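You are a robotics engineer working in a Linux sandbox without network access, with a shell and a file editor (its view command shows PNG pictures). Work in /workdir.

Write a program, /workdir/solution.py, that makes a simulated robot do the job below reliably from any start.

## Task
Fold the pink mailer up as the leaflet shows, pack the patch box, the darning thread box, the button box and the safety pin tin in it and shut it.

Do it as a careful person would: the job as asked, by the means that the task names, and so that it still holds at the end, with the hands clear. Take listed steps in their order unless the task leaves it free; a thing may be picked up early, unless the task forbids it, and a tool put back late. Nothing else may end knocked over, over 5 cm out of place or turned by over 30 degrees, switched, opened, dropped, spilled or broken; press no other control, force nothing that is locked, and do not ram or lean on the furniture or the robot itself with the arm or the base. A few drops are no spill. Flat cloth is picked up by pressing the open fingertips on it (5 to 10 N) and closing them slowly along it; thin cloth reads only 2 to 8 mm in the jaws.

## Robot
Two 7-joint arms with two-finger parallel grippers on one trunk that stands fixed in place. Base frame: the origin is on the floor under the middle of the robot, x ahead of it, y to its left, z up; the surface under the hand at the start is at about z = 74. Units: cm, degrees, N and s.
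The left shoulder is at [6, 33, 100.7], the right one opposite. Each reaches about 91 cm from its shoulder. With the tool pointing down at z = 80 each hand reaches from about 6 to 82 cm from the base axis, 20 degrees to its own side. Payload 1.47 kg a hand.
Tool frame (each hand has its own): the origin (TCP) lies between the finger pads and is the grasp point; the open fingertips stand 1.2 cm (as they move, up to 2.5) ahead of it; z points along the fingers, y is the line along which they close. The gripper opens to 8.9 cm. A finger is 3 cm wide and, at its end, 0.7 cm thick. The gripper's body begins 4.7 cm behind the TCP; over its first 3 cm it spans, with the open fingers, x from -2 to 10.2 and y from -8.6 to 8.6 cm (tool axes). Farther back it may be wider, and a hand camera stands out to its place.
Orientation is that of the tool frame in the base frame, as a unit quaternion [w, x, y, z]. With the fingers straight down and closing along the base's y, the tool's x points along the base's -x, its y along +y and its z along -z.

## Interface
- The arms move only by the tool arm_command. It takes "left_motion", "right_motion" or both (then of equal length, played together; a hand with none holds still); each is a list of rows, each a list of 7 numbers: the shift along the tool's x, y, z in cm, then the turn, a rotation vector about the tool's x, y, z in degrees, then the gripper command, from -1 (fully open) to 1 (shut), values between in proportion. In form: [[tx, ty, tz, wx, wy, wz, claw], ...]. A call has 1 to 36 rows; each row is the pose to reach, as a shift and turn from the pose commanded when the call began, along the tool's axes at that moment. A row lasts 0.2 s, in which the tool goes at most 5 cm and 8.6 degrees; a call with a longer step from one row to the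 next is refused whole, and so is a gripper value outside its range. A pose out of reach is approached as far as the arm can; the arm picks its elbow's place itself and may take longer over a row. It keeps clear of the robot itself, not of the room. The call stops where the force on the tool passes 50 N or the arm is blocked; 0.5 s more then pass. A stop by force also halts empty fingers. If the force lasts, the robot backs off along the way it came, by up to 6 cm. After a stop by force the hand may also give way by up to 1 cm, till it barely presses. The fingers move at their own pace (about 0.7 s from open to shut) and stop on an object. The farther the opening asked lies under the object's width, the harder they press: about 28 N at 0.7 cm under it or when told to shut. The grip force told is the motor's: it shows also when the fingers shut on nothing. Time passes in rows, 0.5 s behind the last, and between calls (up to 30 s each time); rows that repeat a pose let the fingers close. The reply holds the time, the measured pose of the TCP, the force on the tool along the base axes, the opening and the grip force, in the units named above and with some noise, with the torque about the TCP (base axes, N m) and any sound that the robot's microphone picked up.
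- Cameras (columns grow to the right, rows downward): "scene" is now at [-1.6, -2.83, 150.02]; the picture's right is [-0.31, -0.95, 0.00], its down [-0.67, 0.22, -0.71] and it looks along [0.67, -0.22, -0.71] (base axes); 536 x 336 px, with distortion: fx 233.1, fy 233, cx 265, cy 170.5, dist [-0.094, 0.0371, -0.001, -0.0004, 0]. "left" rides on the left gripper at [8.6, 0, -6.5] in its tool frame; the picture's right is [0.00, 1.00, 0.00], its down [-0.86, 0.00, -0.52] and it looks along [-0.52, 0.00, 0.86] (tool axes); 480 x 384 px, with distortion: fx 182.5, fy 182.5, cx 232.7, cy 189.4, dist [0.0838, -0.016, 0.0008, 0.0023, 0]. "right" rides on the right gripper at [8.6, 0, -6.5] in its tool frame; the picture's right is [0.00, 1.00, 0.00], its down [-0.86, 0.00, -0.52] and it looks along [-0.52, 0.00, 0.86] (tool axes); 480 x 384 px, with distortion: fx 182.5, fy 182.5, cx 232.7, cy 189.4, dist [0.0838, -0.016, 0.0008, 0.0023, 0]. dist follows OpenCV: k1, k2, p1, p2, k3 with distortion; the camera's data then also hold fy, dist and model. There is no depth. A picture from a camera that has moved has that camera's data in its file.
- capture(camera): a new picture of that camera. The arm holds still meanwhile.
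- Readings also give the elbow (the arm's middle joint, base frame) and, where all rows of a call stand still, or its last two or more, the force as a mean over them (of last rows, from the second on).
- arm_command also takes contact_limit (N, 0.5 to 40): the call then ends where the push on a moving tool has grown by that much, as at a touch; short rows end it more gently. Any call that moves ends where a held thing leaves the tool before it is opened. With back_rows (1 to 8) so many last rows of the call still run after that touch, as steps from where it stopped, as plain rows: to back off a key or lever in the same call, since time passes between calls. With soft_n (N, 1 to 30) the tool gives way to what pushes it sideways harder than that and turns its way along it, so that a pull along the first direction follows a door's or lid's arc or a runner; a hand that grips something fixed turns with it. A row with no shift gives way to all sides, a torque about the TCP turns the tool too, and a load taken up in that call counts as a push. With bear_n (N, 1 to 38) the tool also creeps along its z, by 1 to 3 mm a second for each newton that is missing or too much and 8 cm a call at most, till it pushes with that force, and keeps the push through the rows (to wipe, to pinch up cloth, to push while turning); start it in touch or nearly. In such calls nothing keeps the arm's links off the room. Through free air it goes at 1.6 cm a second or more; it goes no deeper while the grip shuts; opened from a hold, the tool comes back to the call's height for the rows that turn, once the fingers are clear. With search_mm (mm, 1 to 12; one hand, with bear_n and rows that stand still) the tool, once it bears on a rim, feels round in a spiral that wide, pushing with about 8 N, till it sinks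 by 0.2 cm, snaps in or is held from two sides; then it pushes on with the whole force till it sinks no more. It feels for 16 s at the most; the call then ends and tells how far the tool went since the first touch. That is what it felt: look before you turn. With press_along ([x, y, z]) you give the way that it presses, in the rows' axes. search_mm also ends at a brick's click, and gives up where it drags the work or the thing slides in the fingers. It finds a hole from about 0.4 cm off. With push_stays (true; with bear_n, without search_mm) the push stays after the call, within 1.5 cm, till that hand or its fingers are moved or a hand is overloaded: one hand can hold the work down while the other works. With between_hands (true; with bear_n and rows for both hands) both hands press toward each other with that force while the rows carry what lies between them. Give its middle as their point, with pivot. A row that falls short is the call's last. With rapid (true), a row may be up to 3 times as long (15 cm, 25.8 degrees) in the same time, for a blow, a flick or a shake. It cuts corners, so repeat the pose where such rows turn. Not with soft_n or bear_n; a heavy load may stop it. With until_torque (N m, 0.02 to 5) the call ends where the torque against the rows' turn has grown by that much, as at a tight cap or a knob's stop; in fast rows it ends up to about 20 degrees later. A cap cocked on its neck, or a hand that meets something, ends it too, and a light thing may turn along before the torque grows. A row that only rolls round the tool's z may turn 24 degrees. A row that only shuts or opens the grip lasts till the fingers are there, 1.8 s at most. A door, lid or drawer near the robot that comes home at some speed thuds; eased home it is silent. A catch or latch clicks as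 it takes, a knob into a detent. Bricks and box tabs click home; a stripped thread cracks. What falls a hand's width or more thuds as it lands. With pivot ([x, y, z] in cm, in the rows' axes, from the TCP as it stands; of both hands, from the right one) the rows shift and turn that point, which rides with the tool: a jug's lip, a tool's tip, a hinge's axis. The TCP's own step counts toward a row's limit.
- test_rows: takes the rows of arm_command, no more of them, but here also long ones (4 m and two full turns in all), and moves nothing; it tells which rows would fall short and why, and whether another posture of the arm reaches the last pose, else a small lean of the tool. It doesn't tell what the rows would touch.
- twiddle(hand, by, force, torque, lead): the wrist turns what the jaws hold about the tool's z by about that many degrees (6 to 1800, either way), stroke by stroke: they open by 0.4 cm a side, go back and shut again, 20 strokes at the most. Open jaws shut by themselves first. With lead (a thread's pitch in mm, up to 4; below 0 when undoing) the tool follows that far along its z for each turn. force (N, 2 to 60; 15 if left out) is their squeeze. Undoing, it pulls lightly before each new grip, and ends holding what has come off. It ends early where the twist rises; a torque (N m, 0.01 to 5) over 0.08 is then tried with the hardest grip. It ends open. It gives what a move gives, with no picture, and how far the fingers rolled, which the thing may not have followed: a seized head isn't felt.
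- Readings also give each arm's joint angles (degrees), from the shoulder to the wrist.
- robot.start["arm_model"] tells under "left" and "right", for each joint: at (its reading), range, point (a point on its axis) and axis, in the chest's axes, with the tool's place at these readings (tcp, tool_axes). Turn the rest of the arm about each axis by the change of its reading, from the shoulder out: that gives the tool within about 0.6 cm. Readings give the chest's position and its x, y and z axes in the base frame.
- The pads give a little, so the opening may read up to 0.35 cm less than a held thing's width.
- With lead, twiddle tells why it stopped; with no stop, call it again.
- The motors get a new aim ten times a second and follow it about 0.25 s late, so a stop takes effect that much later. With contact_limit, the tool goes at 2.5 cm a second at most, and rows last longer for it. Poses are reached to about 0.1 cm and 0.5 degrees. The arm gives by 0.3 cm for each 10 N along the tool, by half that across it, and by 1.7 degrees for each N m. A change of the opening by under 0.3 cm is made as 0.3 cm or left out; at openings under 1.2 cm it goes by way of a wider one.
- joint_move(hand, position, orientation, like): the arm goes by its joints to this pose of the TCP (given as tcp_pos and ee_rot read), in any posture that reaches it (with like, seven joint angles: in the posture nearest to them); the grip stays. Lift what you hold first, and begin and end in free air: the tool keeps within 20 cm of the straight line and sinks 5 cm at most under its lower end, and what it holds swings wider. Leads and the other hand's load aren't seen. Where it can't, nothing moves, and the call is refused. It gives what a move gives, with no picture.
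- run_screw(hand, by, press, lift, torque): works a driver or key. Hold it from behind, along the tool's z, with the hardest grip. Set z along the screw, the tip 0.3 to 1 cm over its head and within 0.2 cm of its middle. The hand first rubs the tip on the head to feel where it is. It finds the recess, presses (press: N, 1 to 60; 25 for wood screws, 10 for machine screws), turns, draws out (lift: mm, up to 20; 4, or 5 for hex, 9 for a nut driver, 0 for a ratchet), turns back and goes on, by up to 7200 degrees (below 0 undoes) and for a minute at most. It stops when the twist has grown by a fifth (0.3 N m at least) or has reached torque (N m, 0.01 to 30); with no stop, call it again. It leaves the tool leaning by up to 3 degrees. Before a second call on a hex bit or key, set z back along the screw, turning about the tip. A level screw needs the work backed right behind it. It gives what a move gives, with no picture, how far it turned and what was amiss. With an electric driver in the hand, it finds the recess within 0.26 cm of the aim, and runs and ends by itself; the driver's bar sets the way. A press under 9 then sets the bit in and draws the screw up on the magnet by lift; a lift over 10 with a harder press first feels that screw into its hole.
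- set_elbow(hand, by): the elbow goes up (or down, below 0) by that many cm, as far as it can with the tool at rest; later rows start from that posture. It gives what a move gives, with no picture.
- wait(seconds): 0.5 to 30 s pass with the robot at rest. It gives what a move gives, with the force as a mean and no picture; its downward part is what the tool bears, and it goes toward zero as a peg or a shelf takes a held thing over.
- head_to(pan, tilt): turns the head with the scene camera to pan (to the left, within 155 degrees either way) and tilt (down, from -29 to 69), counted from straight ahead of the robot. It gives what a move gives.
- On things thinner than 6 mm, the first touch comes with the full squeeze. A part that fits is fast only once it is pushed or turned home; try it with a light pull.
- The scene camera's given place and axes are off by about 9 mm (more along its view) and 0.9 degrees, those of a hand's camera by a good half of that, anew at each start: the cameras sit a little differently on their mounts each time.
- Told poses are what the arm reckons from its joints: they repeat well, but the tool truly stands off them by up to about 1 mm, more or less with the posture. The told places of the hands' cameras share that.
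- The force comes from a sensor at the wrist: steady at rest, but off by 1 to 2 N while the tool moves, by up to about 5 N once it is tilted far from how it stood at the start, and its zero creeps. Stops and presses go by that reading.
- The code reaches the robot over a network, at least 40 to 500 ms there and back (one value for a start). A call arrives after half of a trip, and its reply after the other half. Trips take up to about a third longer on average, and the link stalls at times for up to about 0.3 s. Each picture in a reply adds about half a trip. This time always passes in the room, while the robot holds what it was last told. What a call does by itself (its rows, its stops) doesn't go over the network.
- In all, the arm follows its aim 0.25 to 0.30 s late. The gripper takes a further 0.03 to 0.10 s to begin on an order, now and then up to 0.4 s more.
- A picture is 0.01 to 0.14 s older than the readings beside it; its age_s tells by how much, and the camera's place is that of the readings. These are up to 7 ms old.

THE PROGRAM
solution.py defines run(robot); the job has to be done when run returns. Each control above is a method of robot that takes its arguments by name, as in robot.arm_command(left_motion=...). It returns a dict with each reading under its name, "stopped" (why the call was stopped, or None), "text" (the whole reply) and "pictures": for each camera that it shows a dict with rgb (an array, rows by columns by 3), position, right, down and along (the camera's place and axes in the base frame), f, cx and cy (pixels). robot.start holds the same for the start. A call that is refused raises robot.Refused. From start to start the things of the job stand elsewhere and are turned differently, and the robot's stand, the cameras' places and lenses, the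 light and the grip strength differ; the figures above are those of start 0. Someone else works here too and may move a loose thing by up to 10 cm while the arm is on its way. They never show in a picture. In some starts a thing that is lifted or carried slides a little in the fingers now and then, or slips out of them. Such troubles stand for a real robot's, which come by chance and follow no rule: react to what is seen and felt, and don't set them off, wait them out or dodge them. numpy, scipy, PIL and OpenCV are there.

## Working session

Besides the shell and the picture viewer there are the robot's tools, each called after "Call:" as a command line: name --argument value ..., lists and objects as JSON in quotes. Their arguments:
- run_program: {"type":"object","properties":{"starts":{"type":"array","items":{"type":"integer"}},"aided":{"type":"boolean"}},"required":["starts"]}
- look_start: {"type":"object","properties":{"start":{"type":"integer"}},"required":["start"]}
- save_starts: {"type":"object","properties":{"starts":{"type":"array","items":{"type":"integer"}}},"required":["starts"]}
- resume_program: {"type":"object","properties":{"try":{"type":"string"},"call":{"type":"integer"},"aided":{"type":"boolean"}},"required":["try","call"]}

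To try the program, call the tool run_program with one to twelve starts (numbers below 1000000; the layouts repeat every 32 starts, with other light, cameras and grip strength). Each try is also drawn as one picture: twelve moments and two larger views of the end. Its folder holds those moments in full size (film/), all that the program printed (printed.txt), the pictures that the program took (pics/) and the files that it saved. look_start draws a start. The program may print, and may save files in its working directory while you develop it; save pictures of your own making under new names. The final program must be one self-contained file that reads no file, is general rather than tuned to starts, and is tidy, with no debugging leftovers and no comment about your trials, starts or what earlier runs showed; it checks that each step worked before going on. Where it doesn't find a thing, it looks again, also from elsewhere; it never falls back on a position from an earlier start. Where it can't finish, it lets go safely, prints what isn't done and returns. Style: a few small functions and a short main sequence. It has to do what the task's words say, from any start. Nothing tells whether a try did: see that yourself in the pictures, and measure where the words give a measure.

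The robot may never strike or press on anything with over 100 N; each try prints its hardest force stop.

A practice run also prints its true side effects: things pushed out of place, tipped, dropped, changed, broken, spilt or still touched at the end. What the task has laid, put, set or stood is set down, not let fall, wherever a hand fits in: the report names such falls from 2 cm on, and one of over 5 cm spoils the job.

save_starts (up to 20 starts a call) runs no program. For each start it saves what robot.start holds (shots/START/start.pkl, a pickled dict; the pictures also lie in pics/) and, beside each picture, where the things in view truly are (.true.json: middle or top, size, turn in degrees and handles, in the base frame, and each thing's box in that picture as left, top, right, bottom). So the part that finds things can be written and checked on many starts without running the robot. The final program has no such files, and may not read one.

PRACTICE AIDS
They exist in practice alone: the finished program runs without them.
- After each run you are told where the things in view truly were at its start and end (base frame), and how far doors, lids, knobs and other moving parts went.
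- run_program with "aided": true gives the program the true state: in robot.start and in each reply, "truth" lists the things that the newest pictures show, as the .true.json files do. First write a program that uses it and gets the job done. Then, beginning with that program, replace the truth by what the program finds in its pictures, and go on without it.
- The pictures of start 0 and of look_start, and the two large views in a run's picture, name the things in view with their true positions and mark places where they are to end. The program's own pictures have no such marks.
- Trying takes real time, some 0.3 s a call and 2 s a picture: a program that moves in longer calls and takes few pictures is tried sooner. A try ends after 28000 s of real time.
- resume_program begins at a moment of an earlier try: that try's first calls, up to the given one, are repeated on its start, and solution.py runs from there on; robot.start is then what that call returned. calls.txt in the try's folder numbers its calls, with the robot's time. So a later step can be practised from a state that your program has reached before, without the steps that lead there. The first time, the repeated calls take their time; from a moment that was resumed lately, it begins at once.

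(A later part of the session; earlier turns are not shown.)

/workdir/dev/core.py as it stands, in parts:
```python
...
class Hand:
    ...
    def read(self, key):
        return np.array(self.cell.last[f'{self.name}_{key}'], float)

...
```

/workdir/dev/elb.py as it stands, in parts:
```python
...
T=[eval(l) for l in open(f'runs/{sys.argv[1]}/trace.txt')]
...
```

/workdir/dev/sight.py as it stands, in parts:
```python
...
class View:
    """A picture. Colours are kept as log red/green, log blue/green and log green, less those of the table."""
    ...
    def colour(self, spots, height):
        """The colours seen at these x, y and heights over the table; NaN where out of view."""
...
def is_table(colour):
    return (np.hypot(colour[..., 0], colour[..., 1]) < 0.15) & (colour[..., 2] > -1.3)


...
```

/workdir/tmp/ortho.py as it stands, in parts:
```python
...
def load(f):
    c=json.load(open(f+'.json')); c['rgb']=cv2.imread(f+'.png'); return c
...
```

```bash
cd /workdir && cat dev/steps.py; ls dev tmp runs | head -150
```

```text
FRONT, BACK, SIDE, RIM = 5.13, 5.16, 9.32, 7.85
HOLD = (0, 35, 270)
DEEP = 2.9


def pin(hand, x, y, width):
    """Hold the flat card down with open fingers."""
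    hand.go((x, y, 10, *HOLD, width))
    hand.go((x, y, 3, *HOLD, width), (x, y, 1.7, *HOLD, width), speed=2.5)
    hand.press(32)


def lift_edge(hand, edge, inward, length, grip, height):
    """Raise a flat edge by the friction of one pad and lay it back, so that it stays a little up."""
    inward = np.array(inward)

    def spot(advance, z):
        return (*(edge + inward * (advance + 4.445)), z + 0.2, *(-2.6 * inward), grip, 8.9)

    def arc(z):
        return length - np.sqrt(length ** 2 - z ** 2)

    frame = hand.cell.frame
    along = (hand.way(frame, *spot(1, 0)) - hand.way(frame, *spot(0, 0)))[:3]
    for _ in range(3):
        hand.go(spot(-1.2, 9))
        hand.go(spot(-1.2, 2), spot(-1.2, 0), speed=1.5)
        hand.bear([hand.way(frame, *spot(-1.2, 0.07))] * 14, 8, along)
        start = (hand.here() - hand.way(frame, *spot(0, 0)))[:3] @ along
        log(hand.cell, 'pre', hand)
        hand.go(*[spot(start + 0.15 * min(z, 1) + 0.01 * z + arc(z), z) for z in (0.2, 0.4, 0.7, *np.linspace(1, height, 12))])
        held = hand.read('contact_force') @ along < -1
        log(hand.cell, 'lift', hand)
        hand.go(*[spot(start + arc(z), z) for z in np.linspace(height, 4, 5)], spot(-2, 4), speed=2)
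        if held:
            return


def front_spot(angle, y=3):
    x, z = np.array([-FRONT, 0.15]) + 6.3 * cs(180 - angle) + 0.6 * cs(270 - angle)
    return (x, y, max(z, 0.7), -40, 0, 270, 0)


def back_spot(angle, radius=21, lean=45):
    x, z = np.array([BACK, 0.15]) + radius * cs(angle) + (0.3 + 1.5 * cs(angle)[1]) * cs(angle - 90)
    return (x, 5, max(z, 0.7), 0, lean, 360, 0)


def raise_walls(c):
    L, R = c.left, c.right
    L.go((-10, 8, 14, -2.6, 0, 270, 8.9))
    pin(R, 9.3, 0, 4.5)
    lift_edge(L, (-12.8, 3), (1, 0), 17.8, 270, 12)
    L.go((-16, 3, 6, -40, 0, 270, 0), (-14.5, 3, 0.7, -40, 0, 270, 0), front_spot(0))
    R.rise(10)
    pin(R, 0, 3, 2); log(c, 'pin', R)
    L.go(*[front_spot(a) for a in range(10, 81, 10)], speed=1.5); log(c, 'fw', L)
    L.go(front_spot(50), (-15, 3, 7, -40, 0, 270, 0), (-12, 12, 16, 0, 0, 300, 0),
         (10, 22, 16, 0, 45, 360, 0), (26, 12, 8, 0, 45, 360, 0), (26, 10, 0.7, 0, 45, 360, 0), back_spot(0))
    L.go(*[back_spot(a) for a in range(10, 71, 10)], speed=2); log(c, 'bw', L)
    L.go(*[back_spot(a) for a in range(60, 19, -10)]); log(c, 'bw', L)
    R.rise(12); true_frame(c)
    pin(R, 0, 20, 8); log(c, 'pin', R)
    L.go(*[back_spot(a) for a in range(30, 131, 10)], back_spot(134, 21, 15), speed=2); log(c, 'bw', L)
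    L.go(back_spot(133, 8, 15), (1.2, 5, 5.5, 0, 15, 360, 0), speed=2); log(c, 'bw', L)
    L.go((0.4, 5, 3.2, 0, 15, 360, 0), speed=0.5)
    for _ in range(14):
        way = L.here()
        way[2] += max(TABLE + DEEP - way[2], -0.25 if L.read('contact_force')[2] < 21 else 0)
        L.follow([way]); log(c, 'press', L)
    L.go(back_spot(130, 9, 15), back_spot(125, 21, 15), back_spot(120),
         *[back_spot(a) for a in range(110, 69, -10)], (14, 20, 22, 0, 45, 360, 0), speed=2); log(c, 'rel', L); dprint(ANG['bW'])
    L.go((-14, 18, 18, 0, 0, 300, 0), (-15, -3, 9, -40, 0, 270, 0), (-14, -3, 3, -40, 0, 270, 0), front_spot(20, -3))
    L.go(*[front_spot(a, -3) for a in range(30, 146, 5)], speed=1.5); log(c, 'fw', L)
    L.press(13); log(c, 'press', L)
    c.call('wait', seconds=10)
    L.go(*[front_spot(a, -3) for a in range(130, 59, -10)], (-12, 6, 12, -40, 0, 270, 0), (-8, 22, 16, 0, 45, 360, 0), (-8, 22, 16, 0, 45, 540, 0)); log(c, 'rel', L, True)
    R.rise(14)


def pinch_front(hand):
    """Hold the box by its front wall, upright and down on the table."""
    hand.go((-FRONT - 0.5, 4.3, 14, *HOLD, 6))
    hand.go((-FRONT - 0.5, 4.3, 5, *HOLD, 6), (-FRONT, 4.3, 5, *HOLD, 3), speed=2)
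    hand.go(*[(-FRONT, 4.3, 5, *HOLD, w) for w in (2, 1.5, 1, 0.5, 0, 0, 0)])
    hand.press(7)


def let_go(hand):
    way = hand.here()
    way[2] += 0.1
    way[6] = 5
    way[:3] += hand.pose()[1][:, 2] * (fingertip(5) - fingertip(0))
    hand.follow([way] * 3)
    hand.rise(16)


def fold_ear(hand, end):
    pose = (0, 45, 540, 0)
    path = [(11, 15), (11, 11.2), (9.2, 11.7)] if end > 0 else [(9.5, 15), (9, 12.3)]
    for angle in range(-24, 76, 12):
        x, y = np.array([FRONT, 9.0]) + 3.6 * cs(90 + angle) + 0.15 * cs(angle)
        path.append((x + 1.5, y + 0.46))
    path += [(1.7, 9.6), (1.6, 7.5), (1.6, 6.1)]
    spots = [(end * x, y, 1.1, *pose) for x, y in path]
    hand.go((end * 10, 19, 6, *pose), spots[0])
    hand.go(*spots[1:], speed=1); log(hand.cell, 'ear', hand)
    hand.cell.call('wait', seconds=3)
    hand.go((end * 1.6, 12, 1.5, *pose), (end * 1.6, 18, 5, *pose), speed=2); log(hand.cell, 'rel', hand)


def roll_spot(angle):
    hinge, radius = ((SIDE, 0.15), 13.3) if angle <= 90 else ((SIDE, RIM), 5.6)
    pose = (np.interp(angle, [60, 100], [0, -10]), np.interp(angle, [60, 100, 150], [40, 10, 0]),
            np.interp(angle, [60, 120], [270, 180]))
    width = np.interp(angle, [120, 180], [0, 6])
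    normal = cs(angle - 90)
    gap = 0.15 + abs(normal @ attitude(*pose)[1:, :2]) @ [1.5, 0.65]
    y, z = hinge + radius * cs(angle) + gap * normal
    return (-1, y + width / 2, z, *pose, width)


def roll_side(hand, holder):
    c = hand.cell
    level = holder.here()
    holder.follow([level + holder.way(c.frame, 0, 1.15, 0.93, 0, 12, 0, 0) - holder.way(c.frame, *[0] * 7)], 0.3); log(c, 'tilt', holder)
    hand.go((-2, 26, 16, 0, 40, 270, 0), (-1, 27.5, 8, 0, 40, 270, 0), (-1, 27.2, 3.3, 0, 40, 270, 0))
    hand.go(roll_spot(20), roll_spot(30), speed=1.5); log(c, 'under', hand)
    holder.follow([level], 0.3)
    holder.press(7); log(c, 'level', holder)
    hand.go(*[roll_spot(a) for a in range(40, 91, 10)], speed=2); log(c, 'side', hand, True)
    hand.go(*[roll_spot(a) for a in range(100, 141, 10)], speed=1); log(c, 'roll', hand)
    hand.go(*[roll_spot(a) for a in range(150, 181, 10)], speed=1); log(c, 'roll', hand)
    hand.go((-0.3, 7.2, 3.7, -10, 0, 180, 6), speed=0.7); log(c, 'down', hand)
    for w0, w1 in ((6, 2), (2, 1.5), (1.5, 0)):
        hand.go(*[(-0.3, 9.5 - max(w, 1) / 2, 3.7, -10, 0, 180, w) for w in np.linspace(w0, w1, 8)]); log(c, 'shut', hand); dprint(hand.read('gripper_force'))
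    hand.go(*[(-0.3, 9, 3.9, -10, 0, 180, 2)] * 3); log(c, 'open', hand, True)
    hand.go((-0.3, 9, 2.2, -10, 0, 180, 2)); log(c, 'deep', hand)
    hand.bear([hand.here()] * 8, 12, [0, 0, -1]); log(c, 'seat', hand, True)
    hand.go((-0.3, 9, 3.9, -10, 0, 180, 2)); log(c, 'up', hand, True)
    hand.rise(16)


def swap(c, holder, worker):
    let_go(worker); true_frame(c)
    worker.go((-6, 22, 18, 0, 35, 300, 0))
    holder.go((-6, 12, 18, *HOLD, 6))
    pinch_front(holder); log(c, 'pinch', holder)


CARRY = (-10, 0, 180)
LID = 7.87


def pack(hand, item, level):
    c = hand.cell
    x, y, yaw, width = item
    frame = np.array([x, y, hand.side * ((hand.side * yaw - 15) % 180 + 15)])
    at = lambda z, w: hand.way(frame, 0, 0, z, *CARRY, w)
    hand.go((-8, 22, 16, *CARRY[:2], 270, 8))
    hand.follow([at(14, width + 2.5), at(5, width + 2.5)])
    hand.follow([at(0.55, width + 2.5)], 1.5)
    hand.follow([at(0.55, w) for w in (width + 1, width, *[width - 1] * 3)]); log(c, 'grip', hand); dprint(hand.read('width'), hand.read('gripper_force'))
    hold = width - 1
    hand.follow([at(4, hold), at(13, hold)], 2.5); log(c, 'lift', hand)
    hand.go((-6, 20, 13, *CARRY[:2], 225, hold), (-3, 5, 12, *CARRY, hold), (-1, 0, 11, *CARRY, hold), speed=3)
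    hand.go((0.35, 0, 10.5, *CARRY, hold), (0.35, 0, level + 1.6, *CARRY, hold), speed=1.5); log(c, 'in', hand)
    hand.go((0.35, 0, level, *CARRY, hold), speed=0.3, contact_limit=3); log(c, 'down', hand)
    way = hand.here()
    way[2] += 0.05
    way[6] = width + 0.9
    way[:3] += hand.pose()[1][:, 2] * (fingertip(way[6]) - fingertip(hold))
    hand.follow([way] * 3); log(c, 'open', hand)
    hand.rise(12)
    hand.go((-4, 4, 14, *CARRY, way[6]), (-8, 22, 16, *CARRY[:2], 270, 8))


def hold_rim(hand):
    pose = (-25, 0, 180, 8)
    hand.go((-8, 10, 16, *pose), (-FRONT, 1, 11, *pose))
    hand.go((-FRONT, 1, 8.5, *pose), speed=1.5)
    hand.press(20); log(hand.cell, 'rim', hand, True)


def wing_spot(angle):
    x, y = np.array([BACK, 8.22]) + np.interp(angle, [110, 160], [5.3, 3.4]) * cs(90 + angle) + 0.15 * cs(angle)
    front = x + np.interp(angle, [70, 90], [0.65, 0])
    back = BACK + np.interp(angle, [90, 135], [2, 0.15])
    return ((front + back) / 2, y + 0.75, 11.7, 0, 60, 450, back - front)


def fold_wing(hand):
    c = hand.cell
    hand.go((-4, 24, 18, 0, 30, 360, 1), (9, 22, 16, 0, 60, 450, 1), (8.5, 14.3, 11.7, 0, 60, 450, 1))
    for part in (range(0, 50, 10), range(50, 100, 10), range(100, 140, 10), range(140, 161, 5)):
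        hand.go(*[wing_spot(a) for a in part], speed=1); log(c, 'wing', hand)
    c.call('wait', seconds=3); dprint(hand.read('width'))
    hand.go(*[wing_spot(a) for a in range(150, 79, -10)], (3.5, 20, 14, 0, 60, 450, 7), speed=2); log(c, 'rel', hand, True)


def flap_spot(angle, width, y=5.2):
    lid = np.interp(angle, [0, 20], [0, 8])
    x, z = np.array([BACK, LID]) + 9.96 * cs(90 + lid) + 4.3 * cs(90 + lid + angle)
    return (x, y, z, 0, 90, 450 - lid - angle, width)


def fold_flap(hand):
    c = hand.cell
    hand.go(flap_spot(0, 5, 16), flap_spot(0, 5), speed=3)
    hand.go(*[flap_spot(0, w) for w in (4, 3, 2, 1, 0, 0, 0)]); log(c, 'pinch', hand)
    for part in (range(5, 35, 5), range(35, 91, 5)):
        hand.go(*[flap_spot(a, 0) for a in part]); log(c, 'flap', hand)
    c.call('wait', seconds=3)
    hand.go(*[flap_spot(a, 0) for a in range(80, 49, -10)], *[flap_spot(50, 3)] * 3, flap_spot(50, 3, 16)); log(c, 'rel', hand, True)
    hand.go((-4, 24, 22, 0, 30, 360, 7))


def fork_spot(lid, flap, width=5.8):
    x, z = np.array([BACK, LID]) + 9.96 * cs(90 + lid) + 0.15 / cs(flap / 2)[0] * cs(lid + flap / 2)
    back, front = np.tan(np.radians([lid, 180 - lid - flap]))
    depth = width / (back + front)
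    return (x + depth * back - width / 2, 0, z - depth, 0, 0, 270, width)


def shut_lid(hand):
    c = hand.cell
    hand.go((-2, 14, 27, 0, 0, 270, 7), (3.5, 0, 26, 0, 0, 270, 7))
    hand.go((3.2, 0, 18, 0, 0, 270, 7), speed=1.5); log(c, 'top', hand)
    for lid, flap in ((8, 92), (14, 97), (20, 102), (28, 108), (36, 113), (44, 115), (50, 115), (56, 114)):
        hand.go(fork_spot(lid, flap), speed=1); log(c, f'{lid}/{flap}', hand)
    for lid in range(62, 93, 6):
        x, z = np.array([BACK, LID]) + 3.9 * cs(90 + lid) + 0.15 * cs(lid)
        width = np.interp(lid, [56, 68], [5.8, 8])
        hand.go((x - width / 2, 0, z, 0, 0, 270, width), speed=1); log(c, f'arc{lid}', hand)
    hand.press(15); log(c, 'press', hand, True)
    c.call('wait', seconds=5)
    hand.rise(12); log(c, 'rel', hand, True)
    hand.go((-3.5, 0, 12, 0, 0, 180, 8), (-3.5, 0, 9.5, 0, 0, 180, 8))
    hand.press(12); log(c, 'press', hand, True)
    c.call('wait', seconds=10)
    hand.rise(16); log(c, 'rel', hand, True)
dev:
core.py
dbg.py
e1.py
e10.py
e11.py
e2.py
e3.py
e4.py
e5.py
e6.py
e7.py
e8.py
e9.py
elb.py
lay.py
lib0.py
mont.py
s1.py
sight.py
steps.py
t.py
t_all.py
t_pack.py

runs:
002_start1
004_start31
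005_start31
006_start31
007_start31
008_start31
009_start31
010_start31
011_start31
012_start31
013_start31
014_start31
015_start26
016_start26
017_start26
018_start26
019_start26
020_start26
021_start26
022_start0
023_start0
024_start0
025_start0
026_start0
027_start31
028_start19
029_start19
030_start19
031_start19
032_start19
033_start19
034_start19
035_start19
036_start19
037_start19
038_start19
039_start19
040_start19
041_start19
042_start19
043_start19
044_start19
045_start19
046_start19
047_start0
047_start2
047_start27
048_start2
049_start12
049_start26
050_start12
051_start12
051_start28

tmp:
a.png
b.png
col.py
e3b.py
geo.py
k.py
m.png
o.png
ortho.py
post.py
post2.py
s0.png
sim.py
top.py
top0.png
top1.png
v1.py
```

View /workdir/runs/051_start28/film.png

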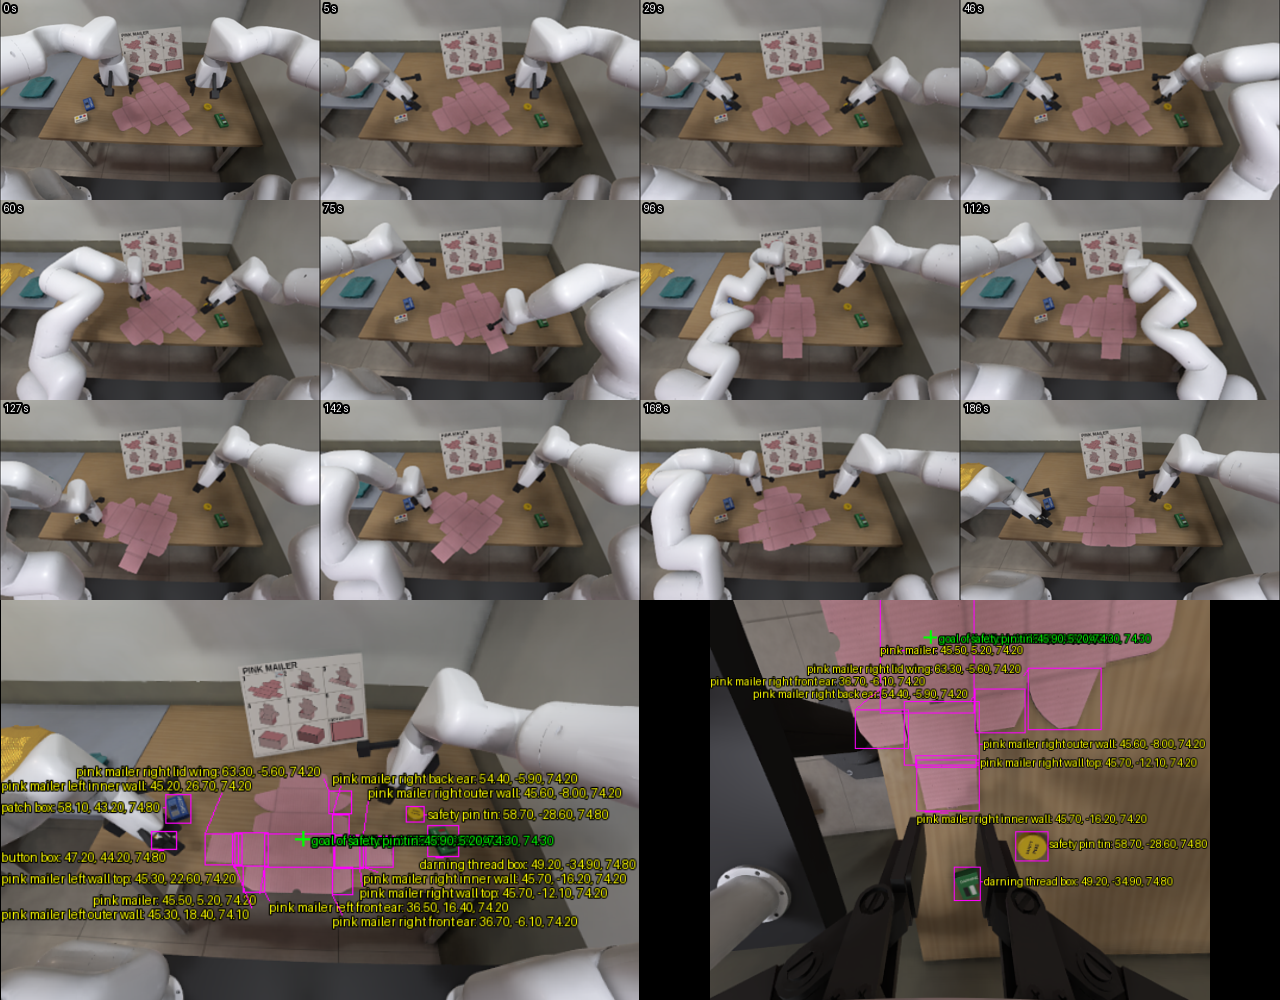

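```bash
cd /workdir && ls runs/051_start28 runs/051_start28/film | head -50; grep -v "see#" runs/051_start28/log.txt | cut -c1-200 | head -50; python3 - <<'E'
import ast
for l in open('runs/051_start28/trace.txt'):
    n,ctl,hs,A=ast.literal_eval(l)
    if n in (66,67,68,69,70,71,72,78,79,80,81,82): print(n,ctl,*[ (h[0][:6],[round(a) for a in h[1]],[round(a) for a in h[2]]) for h in hs])
E
```

```text
runs/051_start28:
calls.txt
film
film.png
log.txt
pics
printed.txt
solution.py
trace.txt
views.pkl

runs/051_start28/film:
00_0s.png
01_5s.png
02_29s.png
03_46s.png
04_60s.png
05_75s.png
06_96s.png
07_112s.png
08_127s.png
09_142s.png
10_168s.png
11_186s.png
mounts [ 0.6  0.8  0.9 -0.7  0.2 -0.7] [ 0.1  0.4  0.9 -0.4  0.2 -0.2] [0. 0. 0. 0. 0. 0.]
survey#21 L[-10.   25.   18.1] F[-0.1 -1.6  0. ] R[-10. -25.  18.] F[ 2.1 -0.7 -1.9]  dM[  7.5  -5.1 122. ] tilt0
space (np.float64(34.5), np.float64(83.5), np.float64(-26.0), np.float64(40.0)) goal [46.  5.  0.]
push  #24 L[7.6 8.9 0. ] F[ 0.  -0.2 -0.1]  dM[  2.8  -9.  132. ] tilt0 tip-bW0.0,tip-LbE0.0
  plan [  9.5 -13.7   0.    1.    8. ] [ 57.4  -4.7 132.1]
push  #30 R[-13.7 -18.1   0. ] F[ 0.1 -0.3 -0.1]  dM[ -1.   -5.2 113. ] tilt0 
  plan [-5.3 16.2  1.   0.  11. ] [ 53.8  -1.2 111.4]
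push  #36 R[-19.5  -8.1   0. ] F[ 0.2 -0.5  0.1]  dM[-3.1 -0.1 93. ] tilt0 
  plan [-5.3 16.2  1.   0.  11. ] [51.5  3.7 91.6]
  !42 left hand out of reach, approached as far as the arm can: row 5 (row 5: the arm is stretched; short by 0.6 cm and 1.0 degrees)
push  #42 L[19.6  5.1  0.1] F[ 0.  -0.2 -0.1]  dM[-3.5 -0.8 89. ] tilt0 tip-l0.0
  plan [  4.7 -23.   -1.   -0.   11. ] [50.2  1.  73.7]
  !43 left hand out of reach, approached as far as the arm can: row 2 (row 2: the arm is stretched; short by 3.0 cm and 0.0 degrees)
  !44 left hand out of reach, approached as far as the arm can: row 1 (row 1: the arm is stretched; short by 1.2 cm and 0.0 degrees)
  !45 left hand out of reach, approached as far as the arm can: row 2 (row 2: the arm is stretched; short by 2.3 cm and 0.0 degrees)
push  #50 R[  0.3 -13.7   0.1] F[ 0.1 -0.5  0.3]  dM[-10.8   1.3  70. ] tilt0 tip-RoW0.0
  plan [ -9.5 -13.7   0.    1.   11. ] [44.1  4.9 68.5]
push  #56 L[ 0.2 27.   0. ] F[ 0.  -0.7  0.3]  dM[-8.8  0.1 52. ] tilt0 tip-LiW0.3
  plan [26.3  7.8  0.  -1.  11. ] [45.9  4.5 50.5]
push  #62 L[ 9.6 21.1  0.1] F[ 0.1 -0.5  0.2]  dM[-7.5 -1.7 33. ] tilt0 
  plan [26.3  7.8  0.  -1.  11. ] [47.6  2.8 32.4]
push  #68 R[-13.9 -14.4   0. ] F[-0.2 -0.5  0.4]  dM[-9.7  3.5 19. ] tilt0 
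  plan [ -9.5 -13.7   0.    1.    8. ] [45.1  7.5 18.4]
  !70 stopped in row 7 (right hand): the arm was blocked (forearm on something outside)
push  #74 L[17.1 11.   0.1] F[-0.2 -0.3  0. ]  dM[-9.5  1.1  1. ] tilt0 tip-LG0.0
  plan [26.3  7.8  0.  -1.  11. ] [45.8  5.7 -0.5]
square#77 L[ 3.8 18.6 24. ] F[-0.2 -1.   0.1] R[  1.5 -20.1  21.4] F[ 0.7 -1.  -0.6]  dM[ 0.  -0.2  0.3] tilt0
[  3.  -31.  -18.8 152.1  21.7  65.8 -82.2] [ -4.7  35.3 128.4]
  !81 stopped in row 2 (right hand): the arm was blocked (forearm on something outside)
[ 13.   -8.1   3.9 126.1  17.6  58.6 -74.3] [  6.9 -32.4 130.4]
66 arm_command ([49.0, 24.0, 98.0, 0.1, 19.9, 284.8], [-17, -8, 17, 122, 24, 68, -85], [7, 32, 130]) ([48.5, -16.1, 75.6, -0.1, -0.2, -236.4], [148, -27, -127, 130, -35, 39, -77], [22, -38, 125])
67 arm_command ([49.0, 24.0, 98.0, 0.1, 19.9, 284.8], [-17, -8, 17, 122, 24, 68, -85], [7, 32, 130]) ([48.7, -16.3, 74.0, -0.1, -0.2, -236.4], [150, -29, -130, 129, -38, 37, -75], [23, -38, 125])
68 arm_command ([49.0, 24.0, 98.0, 0.1, 19.9, 284.8], [-17, -8, 17, 122, 24, 68, -85], [7, 32, 130]) ([41.1, -10.3, 74.0, 0.4, 0.3, -251.8], [156, -24, -126, 138, -36, 34, -49], [21, -35, 126])
69 arm_command ([49.0, 24.0, 98.0, 0.1, 19.9, 284.8], [-17, -8, 17, 122, 24, 68, -85], [7, 32, 130]) ([41.0, -10.3, 86.0, 0.3, 0.1, -251.8], [108, -12, -74, 135, -15, 50, -64], [12, -36, 130])
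70 arm_command ([49.0, 24.0, 98.0, 0.1, 19.9, 284.8], [-17, -8, 17, 122, 24, 68, -85], [7, 32, 130]) ([47.3, -14.6, 95.5, -0.3, -15.2, -277.7], [93, -26, -68, 126, -12, 58, -52], [11, -44, 128])
71 capture ([49.0, 24.0, 98.0, 0.1, 19.9, 284.8], [-17, -8, 17, 122, 24, 68, -85], [7, 32, 130]) ([47.3, -14.6, 95.5, -0.3, -15.2, -277.7], [93, -26, -68, 126, -12, 58, -52], [11, -44, 128])
72 arm_command ([66.9, 26.0, 75.6, 0.2, 0.0, 289.0], [-4, 41, 13, 91, -11, 49, -58], [29, 33, 119]) ([47.2, -14.6, 95.5, -0.3, -15.2, -277.6], [93, -25, -68, 126, -12, 57, -52], [11, -44, 128])
78 arm_command ([35.0, 30.0, 91.8, -0.2, 30.0, 300.9], [-26, -29, 8, 151, 34, 72, -93], [-2, 28, 129]) ([47.2, -14.7, 95.4, -0.3, -15.2, -277.6], [93, -26, -69, 126, -12, 57, -52], [11, -44, 128])
79 joint_move ([35.0, 30.2, 92.0, -0.3, 29.9, 300.9], [3, -31, -19, 152, 22, 66, -82], [-5, 35, 128]) ([47.2, -14.7, 95.4, -0.3, -15.2, -277.6], [93, -25, -68, 126, -12, 57, -52], [11, -44, 128])
80 capture ([35.0, 30.2, 92.0, -0.3, 29.9, 300.9], [3, -31, -19, 152, 22, 66, -82], [-5, 35, 128]) ([47.2, -14.7, 95.4, -0.3, -15.2, -277.6], [93, -25, -68, 126, -12, 57, -52], [11, -44, 128])
81 arm_command ([35.1, 30.1, 92.0, -0.4, 30.0, 300.8], [3, -31, -19, 152, 22, 66, -82], [-5, 35, 128]) ([47.0, -14.6, 95.4, -0.1, -15.1, -277.4], [93, -26, -68, 126, -12, 58, -52], [11, -44, 128])
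82 joint_move ([35.1, 30.1, 92.0, -0.3, 29.9, 300.8], [3, -31, -19, 152, 22, 66, -82], [-5, 35, 128]) ([47.0, -14.7, 95.7, -0.2, -15.1, -277.6], [13, -8, 4, 126, 18, 59, -74], [7, -32, 130])
```

```bash
cd /workdir && cat tmp/post.py | head -60; cat dev/elb.py | head -40; ls shots | head -40; cat runs/051_start28/printed.txt | tail -20
```

```text
import sys,pickle; sys.path.insert(0,'dev')
import numpy as np
from lib0 import Arm
from core import tool_pose
np.set_printoptions(precision=0,suppress=True,linewidth=200)
st=pickle.load(open('shots/19/start.pkl','rb'))
A=Arm(st['arm_model']['left']); A.lim=A.lim.copy(); A.lim[6]=[-720,720]
def family(way,q0):
    """postures along the self-motion, j7 unlimited"""
    pose=tool_pose(np.array(way,float)); q,e=A.ik(pose,q0,it=200); out=[]
    if e>.2: return []
    for sgn in (1,-1):
        p=q.copy(); prev=None
        for k in range(60):
            t,R,P,Ax=A.fk(p); out.append((P[3].copy(),p.copy()))
            J=np.vstack([np.cross(Ax,t-P).T/30,Ax.T]); n=np.linalg.svd(J)[2][-1]
            n*=sgn*np.sign(n[0]) if prev is None else np.sign(n@prev); prev=n
            p,e=A.ik(pose,p+n*5,it=10)
            if e>.2: break
    return out
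def reach(way,n=12):
    w0=np.array([45,15,100,0,0,270,0.]); q=np.array([34,-29,-16,124,-8,84,-70.])
    for t in np.linspace(0,1,n): q,e=A.ik(tool_pose(w0+(np.array(way)-w0)*t),q)
    return q
if __name__=='__main__':
  for mx,my in ((47,0),(55,0),(47,-7),(47,7)):
    print('mailer',mx,my)
    for name,w in dict(ear0=(-8,19,6,0,45,180),ear1=(7.4,12.8,1,0,45,180),ear2=(-1.6,6,1,0,45,180),side0=(-1,26,1,0,40,180),side90=(-1,10,13,0,40,180),lift=(-2.8,21,0,0,2,180),nut=(-1,7,4,0,0,180),pinch=(-5,5.5,4.8,0,35,270)).items():
        way=[mx+w[0],my+w[1],74+w[2],*w[3:],0]; F=family(way,reach(way))
        s=f'{name:7s}'
        for ey in (33,43,50,56):
            C=[f for f in F if f[0][2]>112 and abs(f[0][1]-ey)<1.5]
            if C: f=max(C,key=lambda f:f[0][2]); s+=f' | y{ey} z{f[0][2]:.0f} j5={f[1][4]:.0f} j6={f[1][5]:.0f} j7={f[1][6]:.0f}'
        print(s)
import sys,numpy as np
T=[eval(l) for l in open(f'runs/{sys.argv[1]}/trace.txt')]
for k,h in enumerate('LR'):
    s=1-2*k; e=np.array([t[2][k][2] for t in T]); q=np.array([t[2][k][1] for t in T]); i=np.argsort(-s*e[:,1])[:3]
    print(h,'elbow out',[(T[j][0],float(s*e[j,1])) for j in i],'x min',e[:,0].min(),'z min',e[:,2].min(),'q',q.min(0).round().tolist(),q.max(0).round().tolist())
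    if len(sys.argv)>2:
        last=None
        for t in T:
            if t[2][k][0]!=last and (last is None or abs(np.array(t[2][k][2])-le).max()>float(sys.argv[2])): print(' ',t[0],np.round(t[2][k][0]).astype(int).tolist(),np.round(t[2][k][1]).astype(int).tolist(),np.round(t[2][k][2]).astype(int).tolist()); le=np.array(t[2][k][2]); last=t[2][k][0]
0
1
10
11
12
13
14
15
16
17
18
19
2
20
21
22
23
24
25
26
27
28
29
3
30
31
4
5
6
7
8
9
```

```bash
cd /workdir && python3 -c "
import pickle
s=pickle.load(open('shots/28/start.pkl','rb'))
print(s.keys()); print(s['arm_model']['right']); print(s['text'][:1500])
"; cat tmp/ortho.py | head -40
```

```text
dict_keys(['stopped', 'text', 'clock', 'left_tcp_pos', 'left_ee_rot', 'left_contact_force', 'left_torque', 'left_width', 'left_gripper_force', 'left_joint angles', 'left_elbow', 'right_tcp_pos', 'right_ee_rot', 'right_contact_force', 'right_torque', 'right_width', 'right_gripper_force', 'right_joint angles', 'right_elbow', 'chest position', 'chest axes', 'head pan, tilt', 'pictures', 'arm_model'])
{'at': [57.81, -18.66, -30.42, 121.09, -9.62, 75.32, -148.89], 'range': [[-175.0, 175.0], [-116.0, 118.0], [-175.0, 175.0], [-3.0, 181.0], [-175.0, 175.0], [-95.0, 178.0], [-175.0, 175.0]], 'point': [[6.0, -33.0, 0.0], [6.0, -33.0, 0.0], [1.01, -40.93, 27.76], [5.54, -38.72, 29.21], [36.22, -21.67, 27.93], [36.22, -21.67, 27.93], [42.72, -17.73, 18.24]], 'axis': [[0.0, 0.0, 1.0], [-0.8463, 0.5327, 0.0], [-0.1704, -0.2707, 0.9475], [-0.4742, 0.8654, 0.162], [0.8277, 0.5009, -0.253], [-0.5177, 0.8556, 0.0003], [0.0002, 0.0005, -1.0]], 'slides': [False, False, False, False, False, False, False], 'tcp': [42.72, -17.73, 3.26], 'tool_axes': [[-1.0, -0.0011, -0.0002], [-0.0011, 1.0, 0.0005], [0.0002, 0.0005, -1.0]]}
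clock: 0.0
left_tcp_pos: [43.15, 16.62, 103.29]
left_ee_rot: [0.0, 0.0, 1.0, 0.0]
left_contact_force: [0.0, 0.0, 0.0]
left_torque: [0.0, 0.0, 0.0]
left_width: 8.88
left_gripper_force: 0.0
left_joint angles: [39.6, -14.5, -14.1, 120.7, -3.7, 73.5, -153.0]
left_elbow: [4.91, 35.49, 130.3]
right_tcp_pos: [42.71, -17.71, 103.95]
right_ee_rot: [0.0, -0.001, 1.0, 0.0]
right_contact_force: [0.0, 0.0, 0.0]
right_torque: [0.0, 0.0, 0.0]
right_width: 8.88
right_gripper_force: 0.1
right_joint angles: [57.8, -18.7, -30.4, 121.1, -9.6, 75.3, -148.9]
right_elbow: [5.6, -38.71, 129.91]
chest position: [-0.01, 0.01, 100.71]
chest axes: [[1.0, 0.0004, 0.0], [-0.0004, 1.0, 0.0], [0.0, 0.0, 1.0]]
head pan, tilt: [1.3, 51.1]
import json,numpy as np,cv2
def load(f):
    c=json.load(open(f+'.json')); c['rgb']=cv2.imread(f+'.png'); return c
def proj(c,P):
    d=P-np.array(c['position']); z=d@np.array(c['along']); x=d@np.array(c['right'])/z; y=d@np.array(c['down'])/z
    k1,k2,p1,p2,k3=c['dist']; r=x*x+y*y; g=1+k1*r+k2*r*r+k3*r**3
    return np.stack([c['f']*(x*g+2*p1*x*y+p2*(r+2*x*x))+c['cx'], c['fy']*(y*g+p1*(r+2*y*y)+2*p2*x*y)+c['cy']],-1)
S=30
X,Y=np.meshgrid(np.arange(32,-15,-1/S),np.arange(28,-28,-1/S),indexing='ij')
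P=np.stack([X+41.8,Y-5,X*0+74.28],-1)
out=[]
for n in ['011','014']:
    c=load(f'runs/004_start31/pics/{n}_left'); uv=proj(c,P).astype('f4')
    o=cv2.remap(c['rgb'],uv[...,0],uv[...,1],cv2.INTER_CUBIC); out.append(o)
g=[o.max(-1)>90 for o in out]
o=np.where((g[1]&(X>5))[...,None]|~g[0][...,None],out[1],out[0]); o=out[1].copy()
for x in range(-14,32,2):
    r=int((32-x)*S); cv2.line(o,(0,r),(o.shape[1],r),(255,255,0) if x%10==0 else (120,120,120),1); cv2.putText(o,str(x),(2,r-2),0,.5,(0,255,255))
for y in range(-26,28,2):
    r=int((28-y)*S); cv2.line(o,(r,0),(r,o.shape[0]),(255,255,0) if y%10==0 else (120,120,120),1); cv2.putText(o,str(y),(r,14),0,.5,(0,255,255))
cv2.imwrite('tmp/o.png',o)
```

```bash
cd /workdir && grep -n "class Arm" -A32 dev/lib0.py; cat > tmp/sheet.py <<'E'
import cv2,numpy as np
ims=[]
for s in range(32):
    import glob
    f=sorted(glob.glob(f'shots/{s}/pics/*scene.png'))[0]
    im=cv2.imread(f); im=cv2.resize(im,(402,252)); cv2.putText(im,str(s),(5,20),0,.7,(0,255,255),2); ims.append(im)
for k in range(2):
    cv2.imwrite(f'tmp/sh{k}.png',np.vstack([np.hstack(ims[k*16+r*4:k*16+r*4+4]) for r in range(4)]))
E
python3 tmp/sheet.py
```

```text
66:class Arm:
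67-    def __init__(s,m,chest=(0,0,100.7)):
68-        s.q0=np.array(m['at']); s.lim=np.array(m['range']); s.P=np.array(m['point'])+chest; s.A=np.array(m['axis']); s.A/=np.linalg.norm(s.A,axis=1)[:,None]
69-        s.tcp=np.array(m['tcp'])+chest; s.R=Rot.from_matrix(np.array(m['tool_axes']).T).as_matrix()
70-    def fk(s,q):
71-        Rs=Rot.from_rotvec(s.A*np.radians(np.asarray(q)-s.q0)[:,None]).as_matrix()
72-        R=np.eye(3); t=np.zeros(3); P=[];A=[]
73-        for i in range(7):
74-            P.append(R@s.P[i]+t); A.append(R@s.A[i])
75-            t=t+R@(s.P[i]-Rs[i]@s.P[i]); R=R@Rs[i]
76-        return R@s.tcp+t,R@s.R,np.array(P),np.array(A)
77-    def ik(s,pose,q,pref=None,it=80):
78-        q=np.array(q,float)
79-        for i in range(it):
80-            p,R,P,A=s.fk(q)
81-            e=np.r_[(pose[0]-p)/30,Rot.from_matrix(pose[1]@R.T).as_rotvec()]
82-            J=np.vstack([np.cross(A,p-P).T/30,A.T]); Ji=J.T@np.linalg.inv(J@J.T+1e-4*np.eye(6))
83-            d=Ji@e
84-            if pref is not None and i<it-10: d+=(np.eye(7)-Ji@J)@np.radians(pref-q)*.3
85-            d*=min(1,.4/max(abs(d).max(),1e-9)); q=np.clip(q+np.degrees(d),s.lim[:,0]+2,s.lim[:,1]-2)
86-            if abs(d).max()<1e-4: break
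87-        return q,np.linalg.norm(e)*30
88-def jmove(b,h,pose,like=None):
89-    kw={} if like is None else {'like':[float(x) for x in like]}
90-    b.last=b.r.joint_move(hand=h,position=[float(x) for x in pose[0]],orientation=[float(x) for x in R2q(pose[1])],**kw)
91-    b.cmd[h]=(np.array(pose[0],float),pose[1]); print('jm',h,b.last[h+'_joint angles'],b.last['stopped'] or '',np.linalg.norm(b.pose(h)[0]-pose[0]).round(2))
92-def mframe(r):
93-    m=mailer(r); return np.array([*m['centre'][:2],74.]),rot('z',m['yaw']+90)
94-def ztip(w):
95-    a=np.arccos((w/2-.9)/5.5)-np.radians(49.85)
96-    return 1.2+3.5465*np.sin(a)+4.2039*(np.cos(a)-1)
97-def clw(w): return float(np.clip(1-2*w/8.9,-1,1))
98-def press(b,h,N,**kw):
```

View /workdir/tmp/sh1.png

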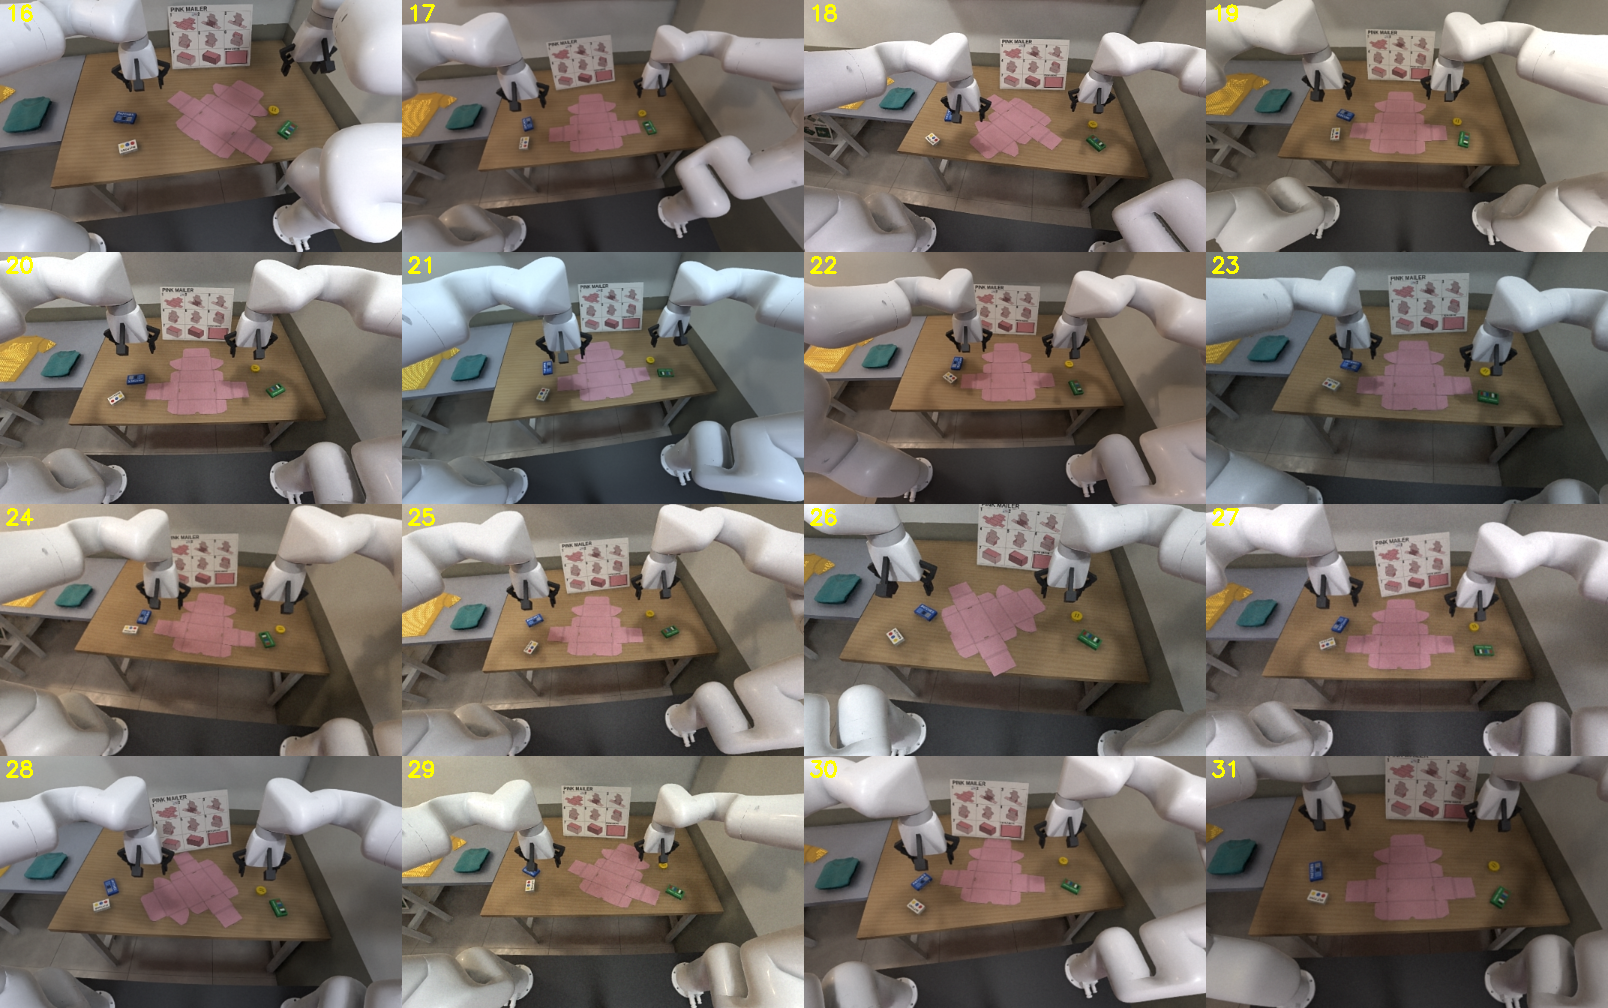

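```bash
cd /workdir && for r in 047_start27 047_start2 047_start0 051_start28; do echo $r; python3 dev/elb.py $r; done; cat > tmp/wall.py <<'E'
import sys,pickle,json,glob; sys.path.insert(0,'dev')
exec(open('dev/core.py').read()+open('dev/sight.py').read())
for s in range(32):
    st=pickle.load(open(f'shots/{s}/start.pkl','rb'))
    v=View(st['pictures']['scene'],np.zeros(6))
    ys=np.arange(-90,90,.5); out=[]
    for x in (42,46,50,54):
        t=is_table(v.colour(np.c_[0*ys+x,ys],0)); t=cv2.medianBlur(np.uint8(t)[None],5)[0]>0
        out.append((ys[t].min(),ys[t].max()))
    tr=json.load(open(glob.glob(f'shots/{s}/pics/*scene.true.json')[0]))
    tr=tr['things'] if isinstance(tr,dict) and 'things' in tr else tr
    m=[t for t in tr if t['name']=='pink mailer'][0]
    print(s,np.array(out).T.tolist(),m['centre'][:2],[round(a) for a in st['right_joint angles'][:3]],st['right_elbow'])
E
python3 tmp/wall.py
```

```text
047_start27
L elbow out [(55, 42.4), (140, 40.29), (152, 38.92)] x min -0.11 z min 108.81 q [5.0, -26.0, -74.0, 63.0, -102.0, 16.0, -166.0] [63.0, 65.0, 28.0, 153.0, 89.0, 112.0, 141.0]
R elbow out [(1, 41.5), (81, 40.3), (76, 40.3)] x min -2.9 z min 119.51 q [0.0, -28.0, -38.0, 102.0, -55.0, 23.0, -147.0] [64.0, 42.0, 30.0, 155.0, 93.0, 74.0, 150.0]
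047_start2
L elbow out [(116, 51.0), (119, 49.4), (118, 49.4)] x min -0.09 z min 108.09 q [25.0, -38.0, -115.0, 61.0, -95.0, 16.0, -165.0] [112.0, 67.0, 17.0, 153.0, 101.0, 119.0, 149.0]
R elbow out [(71, 43.02), (77, 42.99), (75, 42.99)] x min -3.4 z min 119.28 q [3.0, -30.0, -57.0, 106.0, -56.0, 20.0, -156.0] [74.0, 43.0, 21.0, 157.0, 87.0, 75.0, 147.0]
047_start0
L elbow out [(250, 57.4), (249, 57.4), (213, 57.21)] x min 10.09 z min 97.29 q [7.0, -95.0, -142.0, 19.0, -85.0, 12.0, -118.0] [175.0, 80.0, -1.0, 135.0, 73.0, 103.0, 167.0]
R elbow out [(1, 41.31), (171, 36.1), (170, 36.09)] x min 5.42 z min 111.5 q [5.0, -20.0, -88.0, 84.0, -49.0, 19.0, -167.0] [72.0, 62.0, 7.0, 142.0, 93.0, 90.0, 136.0]
051_start28
L elbow out [(1, 35.49), (2, 35.49), (3, 35.49)] x min -4.7 z min 95.39 q [-26.0, -31.0, -28.0, 2.0, -16.0, 25.0, -153.0] [40.0, 90.0, 20.0, 152.0, 46.0, 88.0, 40.0]
R elbow out [(73, 43.58), (74, 43.58), (75, 43.58)] x min 5.6 z min 109.2 q [13.0, -29.0, -130.0, 66.0, -38.0, 27.0, -149.0] [156.0, 67.0, 4.0, 143.0, 55.0, 75.0, 57.0]
0 [[-63.5, -65.5, -65.0, -70.0], [58.5, 59.0, 59.0, 59.0]] [56.8, -5.0] [72, -20, -58] [8.0, -41.31, 129.2]
1 [[-62.5, -63.0, -63.0, -63.0], [65.5, 66.0, 66.0, 66.0]] [61.7, -2.0] [83, -21, -50] [9.08, -40.7, 129.3]
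2 [[-61.0, -61.5, -67.0, -69.5], [59.5, 60.0, 59.5, 59.5]] [46.8, 0.0] [72, -19, -56] [8.11, -40.69, 129.4]
3 [[-74.5, -74.5, -74.5, -82.0], [49.5, 52.0, 55.0, 48.5]] [53.9, -9.6] [74, -32, -57] [6.71, -46.8, 127.1]
4 [[-62.5, -62.5, -67.0, -71.5], [59.0, 59.0, 59.0, 59.0]] [51.7, 6.6] [83, -17, -51] [9.41, -38.99, 129.61]
5 [[-72.0, -72.0, -72.0, -72.0], [60.0, 60.0, 59.5, 60.0]] [46.8, -1.0] [112, -41, -88] [17.99, -48.7, 122.99]
6 [[-74.0, -77.5, -78.5, -79.5], [49.0, 49.5, 50.0, 48.5]] [51.8, -10.0] [77, -39, -43] [6.0, -48.79, 125.92]
7 [[-61.5, -61.5, -64.0, -71.0], [57.0, 57.0, 57.5, 57.5]] [56.8, 2.1] [84, -17, -52] [9.5, -39.09, 129.61]
8 [[-66.5, -73.5, -71.5, -73.5], [55.5, 55.5, 56.0, 54.5]] [52.8, -9.2] [68, -25, -54] [6.39, -43.31, 128.6]
9 [[-50.0, -49.5, -50.0, -52.5], [70.0, 70.0, 69.5, 69.5]] [51.8, 10.0] [7, 14, 26] [17.59, -29.3, 127.91]
10 [[-62.5, -68.5, -68.5, -68.5], [60.5, 60.5, 61.0, 63.0]] [63.2, -5.9] [98, -30, -67] [12.7, -45.1, 127.09]
11 [[-68.5, -68.5, -68.5, -68.5], [61.5, 61.5, 61.5, 61.0]] [51.9, -3.1] [102, -32, -86] [14.3, -46.92, 125.59]
12 [[-62.0, -62.5, -66.5, -67.0], [60.0, 60.0, 60.0, 60.0]] [70.4, -1.2] [73, -12, -58] [9.31, -37.61, 129.9]
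13 [[-68.0, -68.0, -68.0, -72.5], [53.5, 56.5, 54.5, 62.0]] [58.9, -7.7] [77, -39, -43] [6.0, -48.71, 126.03]
14 [[-77.5, -79.5, -79.0, -73.0], [50.0, 50.0, 49.0, 49.0]] [54.1, -8.2] [74, -44, -40] [4.39, -50.9, 124.4]
15 [[-70.0, -76.0, -76.5, -76.0], [54.0, 54.5, 54.5, 55.0]] [56.7, 1.1] [93, -36, -63] [11.51, -47.9, 125.9]
16 [[-69.0, -69.5, -69.5, -69.5], [50.5, 50.5, 50.5, 50.5]] [50.7, -16.0] [-61, -29, 41] [3.79, -22.02, 128.31]
17 [[-74.0, -74.5, -74.0, -74.0], [56.5, 57.0, 57.5, 56.0]] [51.8, -5.0] [-83, 32, 100] [12.88, -47.11, 126.0]
18 [[-70.0, -70.0, -62.0, -65.0], [60.0, 60.0, 60.0, 60.0]] [68.7, 1.2] [-68, 27, 91] [15.8, -43.4, 126.8]
19 [[-54.5, -55.0, -55.5, -62.5], [64.0, 64.0, 63.0, 63.5]] [46.8, 5.0] [43, -8, -13] [7.5, -33.21, 130.4]
20 [[-63.5, -65.5, -72.5, -64.5], [60.5, 60.5, 60.0, 60.0]] [46.8, 0.0] [82, -26, -49] [8.5, -43.29, 128.49]
21 [[-71.5, -71.5, -71.5, -71.5], [50.0, 50.0, 50.0, 49.0]] [51.8, -10.0] [66, -32, -54] [4.6, -46.6, 127.1]
22 [[-70.0, -74.0, -71.0, -74.5], [81.5, 85.0, 84.0, 72.0]] [51.8, -5.0] [92, -45, -56] [10.9, -51.29, 123.61]
23 [[-61.5, -61.5, -61.0, -61.5], [58.5, 58.5, 58.5, 58.5]] [56.7, 0.3] [75, -18, -54] [8.5, -40.01, 129.5]
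24 [[-62.5, -62.5, -55.5, -55.5], [64.5, 64.5, 64.5, 64.5]] [56.7, 3.4] [83, -27, -48] [8.69, -43.39, 128.49]
25 [[-74.0, -76.0, -76.0, -76.0], [81.0, 54.0, 61.5, 52.5]] [51.9, -1.5] [95, -41, -56] [11.99, -49.59, 124.69]
26 [[-51.0, -56.0, -58.5, -58.5], [69.0, 69.0, 68.5, 68.5]] [51.8, 16.8] [36, -7, -7] [7.7, -32.6, 130.41]
27 [[-61.5, -58.0, -55.0, -57.0], [62.5, 62.0, 62.0, 62.0]] [46.8, 3.8] [64, -24, -37] [5.31, -41.5, 129.19]
28 [[-58.0, -52.0, -52.5, -55.5], [64.0, 64.0, 63.5, 63.0]] [62.5, -1.0] [58, -19, -30] [5.6, -38.71, 129.91]
29 [[-61.0, -61.0, -62.5, -67.5], [59.0, 59.0, 59.5, 59.0]] [54.5, -5.7] [79, -12, -60] [9.82, -37.39, 129.91]
30 [[-71.5, -73.5, -73.5, -73.5], [56.0, 56.0, 56.0, 55.5]] [51.9, -4.7] [89, -47, -54] [9.9, -52.4, 123.0]
31 [[-64.0, -64.0, -71.5, -70.5], [55.0, 55.0, 55.0, 55.0]] [41.8, -5.0] [72, -22, -57] [7.6, -42.4, 128.91]
```

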